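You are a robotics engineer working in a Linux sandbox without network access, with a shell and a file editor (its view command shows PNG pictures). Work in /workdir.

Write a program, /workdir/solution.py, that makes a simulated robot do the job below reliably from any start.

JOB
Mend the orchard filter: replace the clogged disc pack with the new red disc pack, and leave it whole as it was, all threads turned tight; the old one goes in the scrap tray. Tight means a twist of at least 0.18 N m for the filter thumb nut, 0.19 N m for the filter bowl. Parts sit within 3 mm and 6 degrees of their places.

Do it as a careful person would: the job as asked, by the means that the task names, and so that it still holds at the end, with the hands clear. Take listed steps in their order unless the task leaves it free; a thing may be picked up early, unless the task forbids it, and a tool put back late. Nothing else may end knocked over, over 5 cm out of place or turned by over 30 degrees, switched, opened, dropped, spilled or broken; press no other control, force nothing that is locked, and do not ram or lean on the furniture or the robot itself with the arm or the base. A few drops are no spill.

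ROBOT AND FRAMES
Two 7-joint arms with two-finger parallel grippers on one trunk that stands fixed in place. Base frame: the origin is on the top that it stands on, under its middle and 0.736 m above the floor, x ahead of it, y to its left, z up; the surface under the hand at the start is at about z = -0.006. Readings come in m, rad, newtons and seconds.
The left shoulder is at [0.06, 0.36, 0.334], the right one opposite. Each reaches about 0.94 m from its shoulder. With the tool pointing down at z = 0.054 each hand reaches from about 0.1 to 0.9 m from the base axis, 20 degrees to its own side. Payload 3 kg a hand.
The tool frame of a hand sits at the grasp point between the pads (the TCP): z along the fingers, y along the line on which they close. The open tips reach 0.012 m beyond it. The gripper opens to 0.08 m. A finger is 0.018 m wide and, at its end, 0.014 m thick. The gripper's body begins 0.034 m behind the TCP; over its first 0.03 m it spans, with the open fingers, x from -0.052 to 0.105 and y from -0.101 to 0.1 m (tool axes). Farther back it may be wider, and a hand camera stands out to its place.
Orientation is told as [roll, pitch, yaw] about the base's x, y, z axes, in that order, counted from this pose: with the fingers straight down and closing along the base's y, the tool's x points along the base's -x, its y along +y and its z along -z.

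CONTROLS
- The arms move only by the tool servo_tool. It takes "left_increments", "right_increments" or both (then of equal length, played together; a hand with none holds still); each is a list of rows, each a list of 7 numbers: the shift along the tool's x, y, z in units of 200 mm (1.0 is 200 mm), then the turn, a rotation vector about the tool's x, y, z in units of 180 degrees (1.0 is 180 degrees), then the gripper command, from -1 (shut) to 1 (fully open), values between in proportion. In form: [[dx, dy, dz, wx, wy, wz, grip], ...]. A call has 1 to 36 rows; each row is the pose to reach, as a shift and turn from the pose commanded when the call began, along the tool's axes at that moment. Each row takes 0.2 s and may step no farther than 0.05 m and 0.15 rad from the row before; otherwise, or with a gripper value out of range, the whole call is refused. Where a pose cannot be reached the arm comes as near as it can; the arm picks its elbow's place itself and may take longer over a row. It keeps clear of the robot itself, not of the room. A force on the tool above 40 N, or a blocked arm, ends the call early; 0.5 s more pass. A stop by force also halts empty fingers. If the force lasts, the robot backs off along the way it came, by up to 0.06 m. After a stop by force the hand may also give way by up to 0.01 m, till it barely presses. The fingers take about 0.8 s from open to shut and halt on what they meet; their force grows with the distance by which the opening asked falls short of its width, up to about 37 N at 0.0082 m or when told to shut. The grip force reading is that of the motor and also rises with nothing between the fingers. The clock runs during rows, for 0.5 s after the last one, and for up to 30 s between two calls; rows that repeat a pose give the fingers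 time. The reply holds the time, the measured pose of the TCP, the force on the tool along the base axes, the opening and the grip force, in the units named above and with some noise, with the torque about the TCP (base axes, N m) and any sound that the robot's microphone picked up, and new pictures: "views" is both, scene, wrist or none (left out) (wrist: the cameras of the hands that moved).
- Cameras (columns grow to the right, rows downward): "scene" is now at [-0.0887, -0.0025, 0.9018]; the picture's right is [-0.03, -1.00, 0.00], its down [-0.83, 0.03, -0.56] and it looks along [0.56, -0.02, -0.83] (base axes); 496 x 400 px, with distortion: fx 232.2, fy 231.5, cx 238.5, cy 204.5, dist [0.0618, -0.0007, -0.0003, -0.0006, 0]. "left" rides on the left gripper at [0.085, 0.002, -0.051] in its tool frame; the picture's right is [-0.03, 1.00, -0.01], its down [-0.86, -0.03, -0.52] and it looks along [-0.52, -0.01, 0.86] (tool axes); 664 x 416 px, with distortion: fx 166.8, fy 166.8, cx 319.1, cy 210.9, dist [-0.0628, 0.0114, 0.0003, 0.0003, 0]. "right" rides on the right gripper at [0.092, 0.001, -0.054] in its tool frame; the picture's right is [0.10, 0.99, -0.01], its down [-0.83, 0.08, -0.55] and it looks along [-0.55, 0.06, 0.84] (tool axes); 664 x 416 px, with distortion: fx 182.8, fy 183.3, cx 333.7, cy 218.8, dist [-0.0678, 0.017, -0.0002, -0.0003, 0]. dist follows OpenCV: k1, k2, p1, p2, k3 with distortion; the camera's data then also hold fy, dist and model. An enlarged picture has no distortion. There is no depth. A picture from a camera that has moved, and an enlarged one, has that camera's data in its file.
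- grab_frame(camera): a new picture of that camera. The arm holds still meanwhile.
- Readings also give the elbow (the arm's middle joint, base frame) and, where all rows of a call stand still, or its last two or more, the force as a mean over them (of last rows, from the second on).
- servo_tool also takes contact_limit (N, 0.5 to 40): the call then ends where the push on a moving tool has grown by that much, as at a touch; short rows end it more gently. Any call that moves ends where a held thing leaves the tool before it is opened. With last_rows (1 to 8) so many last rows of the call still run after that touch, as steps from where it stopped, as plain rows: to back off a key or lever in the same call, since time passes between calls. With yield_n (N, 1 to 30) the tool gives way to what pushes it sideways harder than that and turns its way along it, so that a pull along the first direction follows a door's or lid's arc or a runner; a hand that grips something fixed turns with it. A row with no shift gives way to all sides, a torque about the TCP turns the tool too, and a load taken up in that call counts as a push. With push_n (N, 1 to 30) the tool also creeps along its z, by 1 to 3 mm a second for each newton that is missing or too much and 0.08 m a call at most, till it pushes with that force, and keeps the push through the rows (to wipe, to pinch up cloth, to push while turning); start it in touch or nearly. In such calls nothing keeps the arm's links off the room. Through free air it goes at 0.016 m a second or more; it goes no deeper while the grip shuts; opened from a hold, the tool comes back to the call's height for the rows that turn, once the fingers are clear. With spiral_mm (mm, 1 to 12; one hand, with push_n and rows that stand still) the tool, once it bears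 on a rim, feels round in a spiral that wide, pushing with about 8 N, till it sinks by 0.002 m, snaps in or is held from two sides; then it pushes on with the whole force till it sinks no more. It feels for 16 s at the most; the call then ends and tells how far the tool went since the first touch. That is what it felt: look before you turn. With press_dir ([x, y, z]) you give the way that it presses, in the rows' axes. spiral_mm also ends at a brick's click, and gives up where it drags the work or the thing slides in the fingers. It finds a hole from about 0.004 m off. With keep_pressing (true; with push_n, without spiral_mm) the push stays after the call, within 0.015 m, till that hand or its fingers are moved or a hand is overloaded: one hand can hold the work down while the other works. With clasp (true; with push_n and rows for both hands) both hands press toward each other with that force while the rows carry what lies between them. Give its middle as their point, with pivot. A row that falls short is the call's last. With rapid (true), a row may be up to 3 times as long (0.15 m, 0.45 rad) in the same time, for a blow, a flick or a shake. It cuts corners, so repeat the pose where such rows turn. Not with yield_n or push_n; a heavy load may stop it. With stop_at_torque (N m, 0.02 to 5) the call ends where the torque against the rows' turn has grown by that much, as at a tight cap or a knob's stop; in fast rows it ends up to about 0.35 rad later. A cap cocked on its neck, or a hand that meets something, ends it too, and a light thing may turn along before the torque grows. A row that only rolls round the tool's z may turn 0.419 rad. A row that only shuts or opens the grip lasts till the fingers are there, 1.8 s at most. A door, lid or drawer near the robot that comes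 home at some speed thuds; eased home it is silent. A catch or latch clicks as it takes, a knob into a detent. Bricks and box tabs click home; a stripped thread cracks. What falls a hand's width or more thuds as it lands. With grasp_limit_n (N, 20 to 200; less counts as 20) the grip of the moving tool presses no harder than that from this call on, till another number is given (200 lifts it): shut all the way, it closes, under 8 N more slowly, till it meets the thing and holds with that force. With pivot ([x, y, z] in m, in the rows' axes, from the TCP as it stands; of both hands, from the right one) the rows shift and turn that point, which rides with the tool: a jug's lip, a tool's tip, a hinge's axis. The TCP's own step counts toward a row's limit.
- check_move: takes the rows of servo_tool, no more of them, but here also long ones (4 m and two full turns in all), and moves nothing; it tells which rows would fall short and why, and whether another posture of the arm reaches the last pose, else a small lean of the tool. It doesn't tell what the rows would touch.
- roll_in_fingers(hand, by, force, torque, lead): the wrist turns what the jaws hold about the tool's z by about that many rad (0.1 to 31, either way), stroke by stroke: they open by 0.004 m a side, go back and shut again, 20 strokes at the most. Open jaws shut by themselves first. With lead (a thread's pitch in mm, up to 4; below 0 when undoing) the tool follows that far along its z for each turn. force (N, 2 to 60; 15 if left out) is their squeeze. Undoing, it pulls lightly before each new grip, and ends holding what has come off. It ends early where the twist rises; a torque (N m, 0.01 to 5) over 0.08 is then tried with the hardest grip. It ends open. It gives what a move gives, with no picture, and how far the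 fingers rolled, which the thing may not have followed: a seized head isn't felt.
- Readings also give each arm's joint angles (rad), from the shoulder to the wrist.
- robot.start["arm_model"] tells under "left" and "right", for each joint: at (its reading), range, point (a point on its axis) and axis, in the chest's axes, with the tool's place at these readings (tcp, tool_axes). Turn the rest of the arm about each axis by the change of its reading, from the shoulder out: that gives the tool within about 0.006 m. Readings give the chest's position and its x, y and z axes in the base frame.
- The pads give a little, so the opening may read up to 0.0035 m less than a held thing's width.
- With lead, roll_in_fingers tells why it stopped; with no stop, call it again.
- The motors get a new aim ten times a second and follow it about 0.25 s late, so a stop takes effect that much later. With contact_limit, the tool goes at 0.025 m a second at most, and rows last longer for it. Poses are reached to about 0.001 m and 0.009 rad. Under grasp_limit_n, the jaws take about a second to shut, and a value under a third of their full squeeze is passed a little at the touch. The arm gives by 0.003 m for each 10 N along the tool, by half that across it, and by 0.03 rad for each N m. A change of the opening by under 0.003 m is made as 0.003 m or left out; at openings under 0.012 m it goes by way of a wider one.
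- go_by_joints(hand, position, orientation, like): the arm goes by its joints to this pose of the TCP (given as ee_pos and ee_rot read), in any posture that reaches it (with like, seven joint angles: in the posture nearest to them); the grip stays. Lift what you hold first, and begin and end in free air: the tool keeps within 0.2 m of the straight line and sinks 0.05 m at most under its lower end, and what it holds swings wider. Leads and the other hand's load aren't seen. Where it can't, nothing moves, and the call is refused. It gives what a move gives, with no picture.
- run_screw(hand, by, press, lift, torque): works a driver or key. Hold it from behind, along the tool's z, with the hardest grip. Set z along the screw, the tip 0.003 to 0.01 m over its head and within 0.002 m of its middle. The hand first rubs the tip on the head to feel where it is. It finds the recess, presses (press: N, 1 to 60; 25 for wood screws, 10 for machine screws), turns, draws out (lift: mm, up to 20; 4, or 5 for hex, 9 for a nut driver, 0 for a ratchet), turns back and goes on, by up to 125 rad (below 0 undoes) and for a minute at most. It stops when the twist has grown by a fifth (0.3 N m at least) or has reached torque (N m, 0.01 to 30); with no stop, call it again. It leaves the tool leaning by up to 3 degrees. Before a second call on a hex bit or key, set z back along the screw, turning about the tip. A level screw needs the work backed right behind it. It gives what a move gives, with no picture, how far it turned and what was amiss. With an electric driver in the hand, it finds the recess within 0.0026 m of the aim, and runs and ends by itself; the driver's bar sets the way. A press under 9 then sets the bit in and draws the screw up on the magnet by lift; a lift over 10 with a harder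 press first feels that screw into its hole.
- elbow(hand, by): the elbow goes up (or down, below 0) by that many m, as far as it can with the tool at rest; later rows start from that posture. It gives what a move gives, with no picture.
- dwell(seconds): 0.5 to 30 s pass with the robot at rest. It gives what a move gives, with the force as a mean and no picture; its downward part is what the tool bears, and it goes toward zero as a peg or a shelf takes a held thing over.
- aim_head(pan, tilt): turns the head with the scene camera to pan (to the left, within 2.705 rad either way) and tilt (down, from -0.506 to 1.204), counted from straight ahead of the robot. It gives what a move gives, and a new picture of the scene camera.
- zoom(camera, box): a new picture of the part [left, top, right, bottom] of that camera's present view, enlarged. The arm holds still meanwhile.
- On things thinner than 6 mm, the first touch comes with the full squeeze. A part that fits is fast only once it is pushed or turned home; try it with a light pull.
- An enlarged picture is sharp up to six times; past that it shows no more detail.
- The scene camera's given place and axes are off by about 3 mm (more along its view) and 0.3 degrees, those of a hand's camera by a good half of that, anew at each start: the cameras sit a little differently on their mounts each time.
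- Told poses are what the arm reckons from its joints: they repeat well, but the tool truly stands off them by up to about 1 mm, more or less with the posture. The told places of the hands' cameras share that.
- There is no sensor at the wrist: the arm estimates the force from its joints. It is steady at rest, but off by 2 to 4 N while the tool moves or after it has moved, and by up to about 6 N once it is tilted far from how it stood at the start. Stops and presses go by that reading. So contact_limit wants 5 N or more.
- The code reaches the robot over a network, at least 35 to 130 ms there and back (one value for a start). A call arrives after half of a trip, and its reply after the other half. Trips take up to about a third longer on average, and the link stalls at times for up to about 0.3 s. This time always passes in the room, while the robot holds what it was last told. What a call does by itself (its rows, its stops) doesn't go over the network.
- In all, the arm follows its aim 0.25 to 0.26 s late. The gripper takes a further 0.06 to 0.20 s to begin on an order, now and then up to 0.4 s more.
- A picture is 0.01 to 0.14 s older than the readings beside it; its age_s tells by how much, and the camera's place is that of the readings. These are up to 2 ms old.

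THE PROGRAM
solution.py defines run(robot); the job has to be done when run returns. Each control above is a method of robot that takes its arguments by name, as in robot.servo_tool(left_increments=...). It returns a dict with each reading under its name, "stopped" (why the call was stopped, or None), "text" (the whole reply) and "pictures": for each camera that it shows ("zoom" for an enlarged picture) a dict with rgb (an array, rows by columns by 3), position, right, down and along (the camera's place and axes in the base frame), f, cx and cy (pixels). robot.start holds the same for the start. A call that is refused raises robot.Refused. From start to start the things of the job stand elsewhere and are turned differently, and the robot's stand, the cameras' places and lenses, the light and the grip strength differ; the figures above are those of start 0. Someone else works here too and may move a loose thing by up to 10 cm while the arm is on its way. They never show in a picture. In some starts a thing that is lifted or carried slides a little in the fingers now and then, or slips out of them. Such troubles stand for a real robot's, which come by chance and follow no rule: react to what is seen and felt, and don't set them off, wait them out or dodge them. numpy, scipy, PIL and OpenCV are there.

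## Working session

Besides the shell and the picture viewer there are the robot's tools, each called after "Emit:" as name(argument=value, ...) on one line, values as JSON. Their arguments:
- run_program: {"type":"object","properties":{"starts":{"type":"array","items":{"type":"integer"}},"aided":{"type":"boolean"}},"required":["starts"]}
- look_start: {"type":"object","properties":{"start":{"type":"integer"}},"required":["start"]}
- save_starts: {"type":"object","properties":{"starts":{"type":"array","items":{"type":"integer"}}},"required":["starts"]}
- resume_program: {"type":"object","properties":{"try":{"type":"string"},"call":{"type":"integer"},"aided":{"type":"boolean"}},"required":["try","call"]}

Start 0 reads:
clock: 0.0
left_ee_pos: [0.6489, 0.1627, 0.4386]
left_ee_rot: [0.0, 0.0, 0.0]
left_wrist_force: [0.0, 0.1, 0.0]
left_torque: [-0.01, 0.0, 0.0]
left_grip_width: 0.0801
left_gripper_force: 0.0
left_joint angles: [0.237, 0.19, 0.096, 1.55, -0.019, 1.403, 0.335]
left_elbow: [0.1948, 0.3189, 0.629]
right_ee_pos: [0.536, -0.3747, 0.3988]
right_ee_rot: [0.0, -0.002, 0.0]
right_wrist_force: [-0.1, -0.3, 0.0]
right_torque: [0.04, -0.01, -0.03]
right_grip_width: 0.0801
right_gripper_force: 0.0
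right_joint angles: [-0.009, -0.258, -0.021, 2.18, -0.005, 1.218, -0.026]
right_elbow: [0.059, -0.3618, 0.661]
chest position: [-0.0, 0.0002, 0.3339]
chest axes: [[1.0, 0.0, 0.0], [0.0, 1.0, 0.0], [0.0, 0.0, 1.0]]
head pan, tilt: [-0.035, 0.97]
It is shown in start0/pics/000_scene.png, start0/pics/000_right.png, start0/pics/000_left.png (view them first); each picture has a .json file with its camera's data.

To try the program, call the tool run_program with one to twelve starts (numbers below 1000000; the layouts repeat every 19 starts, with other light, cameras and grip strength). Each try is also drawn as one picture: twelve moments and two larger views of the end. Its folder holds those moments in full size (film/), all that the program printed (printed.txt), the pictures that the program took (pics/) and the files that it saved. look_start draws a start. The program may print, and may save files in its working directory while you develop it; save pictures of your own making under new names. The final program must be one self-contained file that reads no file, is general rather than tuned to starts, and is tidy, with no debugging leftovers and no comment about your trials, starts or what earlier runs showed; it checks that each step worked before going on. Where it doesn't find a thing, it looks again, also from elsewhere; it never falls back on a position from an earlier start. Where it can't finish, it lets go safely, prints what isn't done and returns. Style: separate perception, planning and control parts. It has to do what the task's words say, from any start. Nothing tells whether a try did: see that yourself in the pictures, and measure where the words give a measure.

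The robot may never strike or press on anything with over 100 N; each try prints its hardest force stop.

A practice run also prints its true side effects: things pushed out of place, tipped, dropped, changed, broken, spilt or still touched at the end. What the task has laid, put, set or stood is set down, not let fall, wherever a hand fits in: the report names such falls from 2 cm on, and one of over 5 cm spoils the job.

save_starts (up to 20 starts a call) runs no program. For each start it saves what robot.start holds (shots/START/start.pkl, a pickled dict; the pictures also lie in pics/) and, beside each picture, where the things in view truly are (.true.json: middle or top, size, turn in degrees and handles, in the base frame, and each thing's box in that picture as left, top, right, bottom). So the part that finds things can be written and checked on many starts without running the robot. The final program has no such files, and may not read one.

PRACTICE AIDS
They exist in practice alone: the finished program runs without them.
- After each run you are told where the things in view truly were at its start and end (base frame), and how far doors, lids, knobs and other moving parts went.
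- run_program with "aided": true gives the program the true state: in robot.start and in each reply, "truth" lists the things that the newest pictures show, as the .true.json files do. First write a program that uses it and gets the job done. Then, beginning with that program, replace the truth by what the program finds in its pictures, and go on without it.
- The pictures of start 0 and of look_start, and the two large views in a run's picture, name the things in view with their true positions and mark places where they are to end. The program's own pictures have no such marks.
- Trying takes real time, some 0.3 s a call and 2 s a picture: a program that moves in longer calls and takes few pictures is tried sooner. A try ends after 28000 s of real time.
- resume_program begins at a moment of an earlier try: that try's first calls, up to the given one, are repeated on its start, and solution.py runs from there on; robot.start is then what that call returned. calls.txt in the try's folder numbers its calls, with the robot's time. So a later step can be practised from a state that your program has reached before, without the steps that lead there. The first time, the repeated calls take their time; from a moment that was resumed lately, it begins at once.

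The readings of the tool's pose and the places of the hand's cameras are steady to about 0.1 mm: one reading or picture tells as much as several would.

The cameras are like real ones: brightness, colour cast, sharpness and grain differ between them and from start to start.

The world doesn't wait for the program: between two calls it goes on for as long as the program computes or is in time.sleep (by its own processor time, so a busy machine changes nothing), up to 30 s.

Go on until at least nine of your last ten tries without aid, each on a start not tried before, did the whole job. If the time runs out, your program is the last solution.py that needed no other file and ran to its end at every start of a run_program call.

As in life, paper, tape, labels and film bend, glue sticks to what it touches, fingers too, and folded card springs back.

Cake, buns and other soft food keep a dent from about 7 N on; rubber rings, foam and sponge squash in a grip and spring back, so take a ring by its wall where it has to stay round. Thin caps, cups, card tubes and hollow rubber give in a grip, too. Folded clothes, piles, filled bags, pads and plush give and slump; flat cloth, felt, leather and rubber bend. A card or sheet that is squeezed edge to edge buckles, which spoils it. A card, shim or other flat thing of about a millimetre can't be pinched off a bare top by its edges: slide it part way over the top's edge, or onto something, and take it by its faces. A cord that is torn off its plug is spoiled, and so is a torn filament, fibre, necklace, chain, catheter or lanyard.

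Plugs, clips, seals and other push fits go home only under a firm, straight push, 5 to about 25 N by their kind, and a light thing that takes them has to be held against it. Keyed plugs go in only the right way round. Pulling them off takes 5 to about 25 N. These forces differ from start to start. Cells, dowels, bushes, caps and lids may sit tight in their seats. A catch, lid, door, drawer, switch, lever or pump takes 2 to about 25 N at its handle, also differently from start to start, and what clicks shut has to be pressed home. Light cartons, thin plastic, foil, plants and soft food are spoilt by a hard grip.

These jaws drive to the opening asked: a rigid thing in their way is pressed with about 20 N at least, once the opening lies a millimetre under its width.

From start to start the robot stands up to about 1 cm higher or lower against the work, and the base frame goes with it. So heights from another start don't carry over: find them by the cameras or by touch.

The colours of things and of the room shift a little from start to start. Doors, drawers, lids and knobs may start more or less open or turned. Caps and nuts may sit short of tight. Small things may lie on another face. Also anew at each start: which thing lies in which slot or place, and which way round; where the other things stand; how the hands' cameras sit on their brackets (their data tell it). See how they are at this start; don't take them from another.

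```bash
cd /workdir && ls -laR . | head -50 && cat start0/pics/*.json
```

```text
.:
total 16
drwxr-xr-x  4 agent agent 4096 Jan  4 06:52 .
drwxr-xr-x 22 root  root  4096 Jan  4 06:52 ..
drwxr-xr-x  2 agent agent 4096 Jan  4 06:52 pics
drwxr-xr-x  3 agent agent 4096 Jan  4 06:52 start0

./pics:
total 8
drwxr-xr-x 2 agent agent 4096 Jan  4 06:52 .
drwxr-xr-x 4 agent agent 4096 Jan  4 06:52 ..

./start0:
total 12
drwxr-xr-x 3 agent agent 4096 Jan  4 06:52 .
drwxr-xr-x 4 agent agent 4096 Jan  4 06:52 ..
drwxr-xr-x 2 agent agent 4096 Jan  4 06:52 pics

./start0/pics:
total 1156
drwxr-xr-x 2 agent agent   4096 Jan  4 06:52 .
drwxr-xr-x 3 agent agent   4096 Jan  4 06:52 ..
-rw-r--r-- 1 agent agent    277 Jan  1  1970 000_left.json
-rw-r--r-- 1 agent agent 374405 Jan  1  1970 000_left.png
-rw-r--r-- 1 agent agent    275 Jan  1  1970 000_right.json
-rw-r--r-- 1 agent agent 459366 Jan  1  1970 000_right.png
-rw-r--r-- 1 agent agent    280 Jan  1  1970 000_scene.json
-rw-r--r-- 1 agent agent 321589 Jan  1  1970 000_scene.png
{"position": [0.5639, 0.1636, 0.4897], "right": [0.0282, 0.9996, 0.0069], "down": [0.8554, -0.0277, 0.5172], "along": [0.5173, -0.0087, -0.8558], "f": 166.8, "cx": 319.1, "cy": 210.9, "fy": 166.8, "dist": [-0.0628, 0.0114, 0.0003, 0.0003, 0], "model": "radial", "age_s": 0.032}{"position": [0.444, -0.373, 0.4527], "right": [-0.1023, 0.9947, 0.0097], "down": [0.8312, 0.0801, 0.5501], "along": [0.5464, 0.0643, -0.835], "f": 182.8, "cx": 333.7, "cy": 218.8, "fy": 183.3, "dist": [-0.0678, 0.017, -0.0002, -0.0003, 0], "model": "radial", "age_s": 0.023}{"position": [-0.0887, -0.0025, 0.9018], "right": [-0.0349, -0.9994, 0.0], "down": [-0.8251, 0.0288, -0.5643], "along": [0.564, -0.0197, -0.8256], "f": 232.2, "cx": 238.5, "cy": 204.5, "fy": 231.5, "dist": [0.0618, -0.0007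, -0.0003, -0.0006, 0], "model": "radial", "age_s": 0.029}
```

View /workdir/start0/pics/000_scene.png

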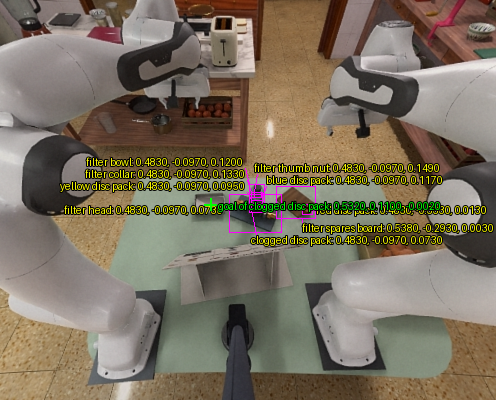

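View /workdir/start0/pics/000_right.png

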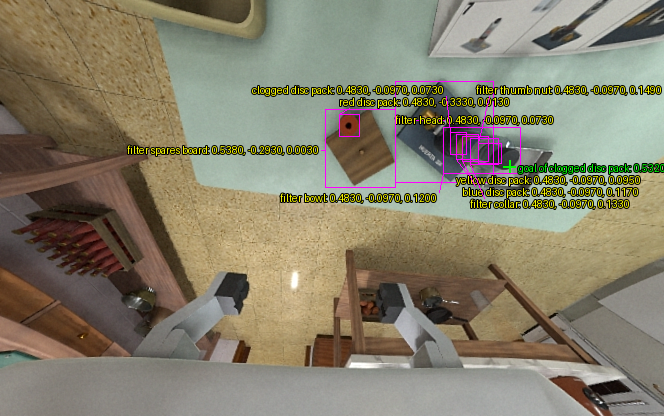

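View /workdir/start0/pics/000_left.png

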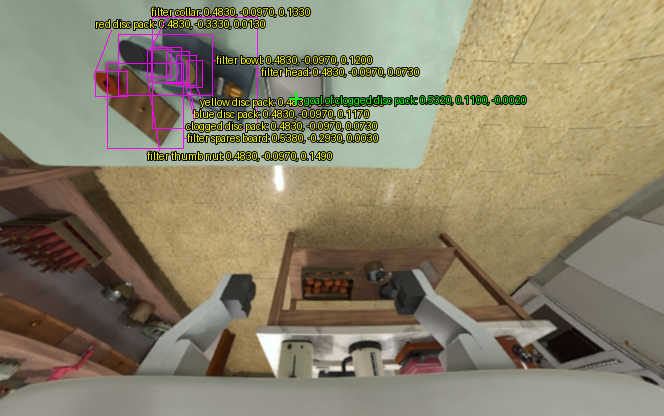

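Emit:
save_starts(starts=[0,1,2,3,4,5,6,7,8,9,10,11,12,13,14,15,16,17,18,19])

```text
shots/0: start.pkl, pics/000_scene.true.json, pics/000_right.true.json, pics/000_left.true.json
shots/1: start.pkl, pics/000_scene.true.json, pics/000_right.true.json, pics/000_left.true.json
shots/2: start.pkl, pics/000_scene.true.json, pics/000_right.true.json, pics/000_left.true.json
shots/3: start.pkl, pics/000_scene.true.json, pics/000_right.true.json, pics/000_left.true.json
shots/4: start.pkl, pics/000_scene.true.json, pics/000_right.true.json, pics/000_left.true.json
shots/5: start.pkl, pics/000_scene.true.json, pics/000_right.true.json, pics/000_left.true.json
shots/6: start.pkl, pics/000_scene.true.json, pics/000_right.true.json, pics/000_left.true.json
shots/7: start.pkl, pics/000_scene.true.json, pics/000_right.true.json, pics/000_left.true.json
shots/8: start.pkl, pics/000_scene.true.json, pics/000_right.true.json, pics/000_left.true.json
shots/9: start.pkl, pics/000_scene.true.json, pics/000_right.true.json, pics/000_left.true.json
shots/10: start.pkl, pics/000_scene.true.json, pics/000_right.true.json, pics/000_left.true.json
shots/11: start.pkl, pics/000_scene.true.json, pics/000_right.true.json, pics/000_left.true.json
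shots/12: start.pkl, pics/000_scene.true.json, pics/000_right.true.json, pics/000_left.true.json
shots/13: start.pkl, pics/000_scene.true.json, pics/000_right.true.json, pics/000_left.true.json
shots/14: start.pkl, pics/000_scene.true.json, pics/000_right.true.json, pics/000_left.true.json
shots/15: start.pkl, pics/000_scene.true.json, pics/000_right.true.json, pics/000_left.true.json
shots/16: start.pkl, pics/000_scene.true.json, pics/000_right.true.json, pics/000_left.true.json
shots/17: start.pkl, pics/000_scene.true.json, pics/000_right.true.json, pics/000_left.true.json
shots/18: start.pkl, pics/000_scene.true.json, pics/000_right.true.json, pics/000_left.true.json
shots/19: start.pkl, pics/000_scene.true.json, pics/000_right.true.json, pics/000_left.true.json
```

```bash
cd /workdir && ls -R . | head -80; nproc; free -g; python3 -c "import cv2,scipy,numpy,sys;print(cv2.__version__,scipy.__version__,numpy.__version__,sys.version)"; pip list 2>/dev/null
```

```text
.:
pics
shots
start0

./pics:

./shots:
0
1
10
11
12
13
14
15
16
17
18
19
2
3
4
5
6
7
8
9

./shots/0:
pics
start.pkl

./shots/0/pics:
000_left.json
000_left.png
000_left.true.json
000_right.json
000_right.png
000_right.true.json
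000_scene.json
000_scene.png
000_scene.true.json

./shots/1:
pics
start.pkl

./shots/1/pics:
000_left.json
000_left.png
000_left.true.json
000_right.json
000_right.png
000_right.true.json
000_scene.json
000_scene.png
000_scene.true.json

./shots/10:
pics
start.pkl

./shots/10/pics:
000_left.json
000_left.png
000_left.true.json
000_right.json
000_right.png
000_right.true.json
000_scene.json
000_scene.png
000_scene.true.json

./shots/11:
pics
start.pkl

./shots/11/pics:
000_left.json
2
               total        used        free      shared  buff/cache   available
Mem:               3           0           3           0           0           3
Swap:              0           0           0
4.12.0 1.16.1 2.3.5 3.13.15 (main, Aug  5 2026, 12:25:43) [GCC 15.3.0]
```

```bash
cd /workdir && cat shots/0/pics/000_scene.true.json; echo; python3 -c "
import pickle
d=pickle.load(open('shots/0/start.pkl','rb'))
for k,v in d.items():
    if k=='pictures':
        for c,p in v.items():
            print(c,{a:(b if a!='rgb' else b.shape) for a,b in p.items()})
    else: print(k,':',v)
"; python3 -c "
import pkgutil
print([m.name for m in pkgutil.iter_modules() if 'site-packages' in str(m.module_finder)])"
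```

```text
{"time_s": 0.0, "things": [{"name": "filter head", "centre": [0.483, -0.097, 0.073], "size": [0.2, 0.13, 0.156], "yaw": 63.0, "tilt": 0, "foot_top_z": [-0.006, 0.151], "box": [229, 194, 281, 232]}, {"name": "red disc pack", "centre": [0.483, -0.333, 0.013], "size": [0.042, 0.042, 0.022], "yaw": 76.0, "tilt": 0, "foot_top_z": [0.002, 0.024], "box": [302, 204, 312, 214]}, {"name": "yellow disc pack", "centre": [0.483, -0.097, 0.095], "size": [0.042, 0.042, 0.022], "yaw": 63.0, "tilt": 0, "foot_top_z": [0.084, 0.106], "box": [251, 200, 262, 206]}, {"name": "blue disc pack", "centre": [0.483, -0.097, 0.117], "size": [0.042, 0.042, 0.022], "yaw": 63.0, "tilt": 0, "foot_top_z": [0.106, 0.128], "box": [251, 197, 262, 203]}, {"name": "filter collar", "centre": [0.483, -0.097, 0.133], "size": [0.042, 0.042, 0.01], "yaw": 63.0, "tilt": 0, "foot_top_z": [0.128, 0.138], "box": [251, 192, 262, 200]}, {"name": "filter thumb nut", "centre": [0.483, -0.097, 0.149], "size": [0.03, 0.029, 0.016], "yaw": 52.0, "tilt": 0, "foot_top_z": [0.141, 0.157], "box": [254, 192, 261, 197]}, {"name": "filter bowl", "centre": [0.483, -0.097, 0.12], "size": [0.059, 0.058, 0.139], "yaw": 63.0, "tilt": 0, "foot_top_z": [0.05, 0.189], "box": [249, 184, 264, 212]}, {"name": "clogged disc pack", "centre": [0.483, -0.097, 0.073], "size": [0.042, 0.042, 0.022], "yaw": 63.0, "tilt": 0, "foot_top_z": [0.062, 0.084], "box": [251, 204, 261, 209]}, {"name": "filter scrap", "top": [0.532, 0.11, -0.002], "size": [0.134, 0.104], "yaw": 92.0}, {"name": "filter spares board", "centre": [0.538, -0.293, 0.003], "size": [0.14, 0.12, 0.018], "yaw": 39.0, "tilt": 0, "foot_top_z": [-0.006, 0.012], "box": [276, 186, 315, 218]}]}
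stopped : None
text : clock: 0.0
left_ee_pos: [0.6489, 0.1627, 0.4386]
left_ee_rot: [0.0, 0.0, 0.0]
left_wrist_force: [0.0, 0.1, 0.0]
left_torque: [-0.01, 0.0, 0.0]
left_grip_width: 0.0801
left_gripper_force: 0.0
left_joint angles: [0.237, 0.19, 0.096, 1.55, -0.019, 1.403, 0.335]
left_elbow: [0.1948, 0.3189, 0.629]
right_ee_pos: [0.536, -0.3747, 0.3988]
right_ee_rot: [0.0, -0.002, 0.0]
right_wrist_force: [-0.1, -0.3, 0.0]
right_torque: [0.04, -0.01, -0.03]
right_grip_width: 0.0801
right_gripper_force: 0.0
right_joint angles: [-0.009, -0.258, -0.021, 2.18, -0.005, 1.218, -0.026]
right_elbow: [0.059, -0.3618, 0.661]
chest position: [-0.0, 0.0002, 0.3339]
chest axes: [[1.0, 0.0, 0.0], [0.0, 1.0, 0.0], [0.0, 0.0, 1.0]]
head pan, tilt: [-0.035, 0.97]
clock : 0.0
left_ee_pos : [0.6489, 0.1627, 0.4386]
left_ee_rot : [0.0, 0.0, 0.0]
left_wrist_force : [0.0, 0.1, 0.0]
left_torque : [-0.01, 0.0, 0.0]
left_grip_width : 0.0801
left_gripper_force : 0.0
left_joint angles : [0.237, 0.19, 0.096, 1.55, -0.019, 1.403, 0.335]
left_elbow : [0.1948, 0.3189, 0.629]
right_ee_pos : [0.536, -0.3747, 0.3988]
right_ee_rot : [0.0, -0.002, 0.0]
right_wrist_force : [-0.1, -0.3, 0.0]
right_torque : [0.04, -0.01, -0.03]
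right_grip_width : 0.0801
right_gripper_force : 0.0
right_joint angles : [-0.009, -0.258, -0.021, 2.18, -0.005, 1.218, -0.026]
right_elbow : [0.059, -0.3618, 0.661]
chest position : [-0.0, 0.0002, 0.3339]
chest axes : [[1.0, 0.0, 0.0], [0.0, 1.0, 0.0], [0.0, 0.0, 1.0]]
head pan, tilt : [-0.035, 0.97]
scene {'position': array([-0.0887, -0.0025,  0.9018]), 'right': array([-0.0349, -0.9994,  0.    ]), 'down': array([-0.8251,  0.0288, -0.5643]), 'along': array([ 0.564 , -0.0197, -0.8256]), 'f': 232.2, 'cx': 238.5, 'cy': 204.5, 'fy': 231.5, 'dist': array([ 0.0618, -0.0007, -0.0003, -0.0006,  0.    ]), 'model': 'radial', 'age_s': 0.029, 'rgb': (400, 496, 3)}
right {'position': array([ 0.444 , -0.373 ,  0.4527]), 'right': array([-0.1023,  0.9947,  0.0097]), 'down': array([0.8312, 0.0801, 0.5501]), 'along': array([ 0.5464,  0.0643, -0.835 ]), 'f': 182.8, 'cx': 333.7, 'cy': 218.8, 'fy': 183.3, 'dist': array([-0.0678,  0.017 , -0.0002, -0.0003,  0.    ]), 'model': 'radial', 'age_s': 0.023, 'rgb': (416, 664, 3)}
left {'position': array([0.5639, 0.1636, 0.4897]), 'right': array([0.0282, 0.9996, 0.0069]), 'down': array([ 0.8554, -0.0277,  0.5172]), 'along': array([ 0.5173, -0.0087, -0.8558]), 'f': 166.8, 'cx': 319.1, 'cy': 210.9, 'fy': 166.8, 'dist': array([-0.0628,  0.0114,  0.0003,  0.0003,  0.    ]), 'model': 'radial', 'age_s': 0.032, 'rgb': (416, 664, 3)}
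arm_model : {'left': {'at': [0.23789, 0.19059, 0.09564, 1.5495, -0.0185, 1.40255, 0.33441], 'range': [[-2.86234, 2.86234], [-1.72788, 1.72788], [-2.86234, 2.86234], [0.10472, 3.03687], [-2.86234, 2.86234], [-0.57596, 3.12414], [-3.64774, 2.07694]], 'point': [[0.06, 0.36, 0.0], [0.06, 0.36, 0.0], [0.1182, 0.3459, 0.3103], [0.1947, 0.3192, 0.2947], [0.5658, 0.1917, 0.3117], [0.5658, 0.1917, 0.3117], [0.6489, 0.1628, 0.2047]], 'axis': [[0.0, 0.0, -1.0], [0.2357, 0.9718, 0.0], [-0.1842, 0.0447, -0.9819], [0.3257, 0.9453, -0.0181], [-0.9311, 0.324, 0.1677], [0.3287, 0.9444, 0.0002], [0.0001, -0.0002, 1.0]], 'slides': [False, False, False, False, False, False, False], 'tcp': [0.6489, 0.1628, 0.1047], 'tool_axes': [[-1.0, 0.0006, 0.0001], [0.0006, 1.0, 0.0002], [-0.0001, 0.0002, -1.0]]}, 'right': {'at': [-0.00803, -0.25761, -0.02129, 2.18044, -0.00541, 1.21754, -0.02618], 'range': [[-2.86234, 2.86234], [-1.72788, 1.72788], [-2.86234, 2.86234], [0.10472, 3.03687], [-2.86234, 2.86234], [-0.57596, 3.12414], [-3.64774, 2.07694]], 'point': [[0.06, -0.36, 0.0], [0.06, -0.36, 0.0], [-0.0205, -0.3594, 0.3056], [0.0592, -0.3617, 0.3266], [0.448, -0.3725, 0.2716], [0.448, -0.3725, 0.2716], [0.5361, -0.3748, 0.1647]], 'axis': [[0.0, 0.0, 1.0], [0.008, 1.0, 0.0], [-0.2547, 0.002, 0.967], [0.0285, 0.9996, 0.0054], [0.9383, -0.0249, -0.3449], [0.0266, 0.9996, 0.0003], [0.0011, 0.0002, -1.0]], 'slides': [False, False, False, False, False, False, False], 'tcp': [0.5362, -0.3748, 0.0647], 'tool_axes': [[-1.0, 0.0004, -0.0011], [0.0004, 1.0, 0.0002], [0.0011, 0.0002, -1.0]]}}
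['OpenGL', 'PIL', 'absl', 'etils', 'fsspec', 'glfw', 'importlib_resources', 'mujoco', 'numpy', 'scipy', 'typing_extensions', 'zipp']
```

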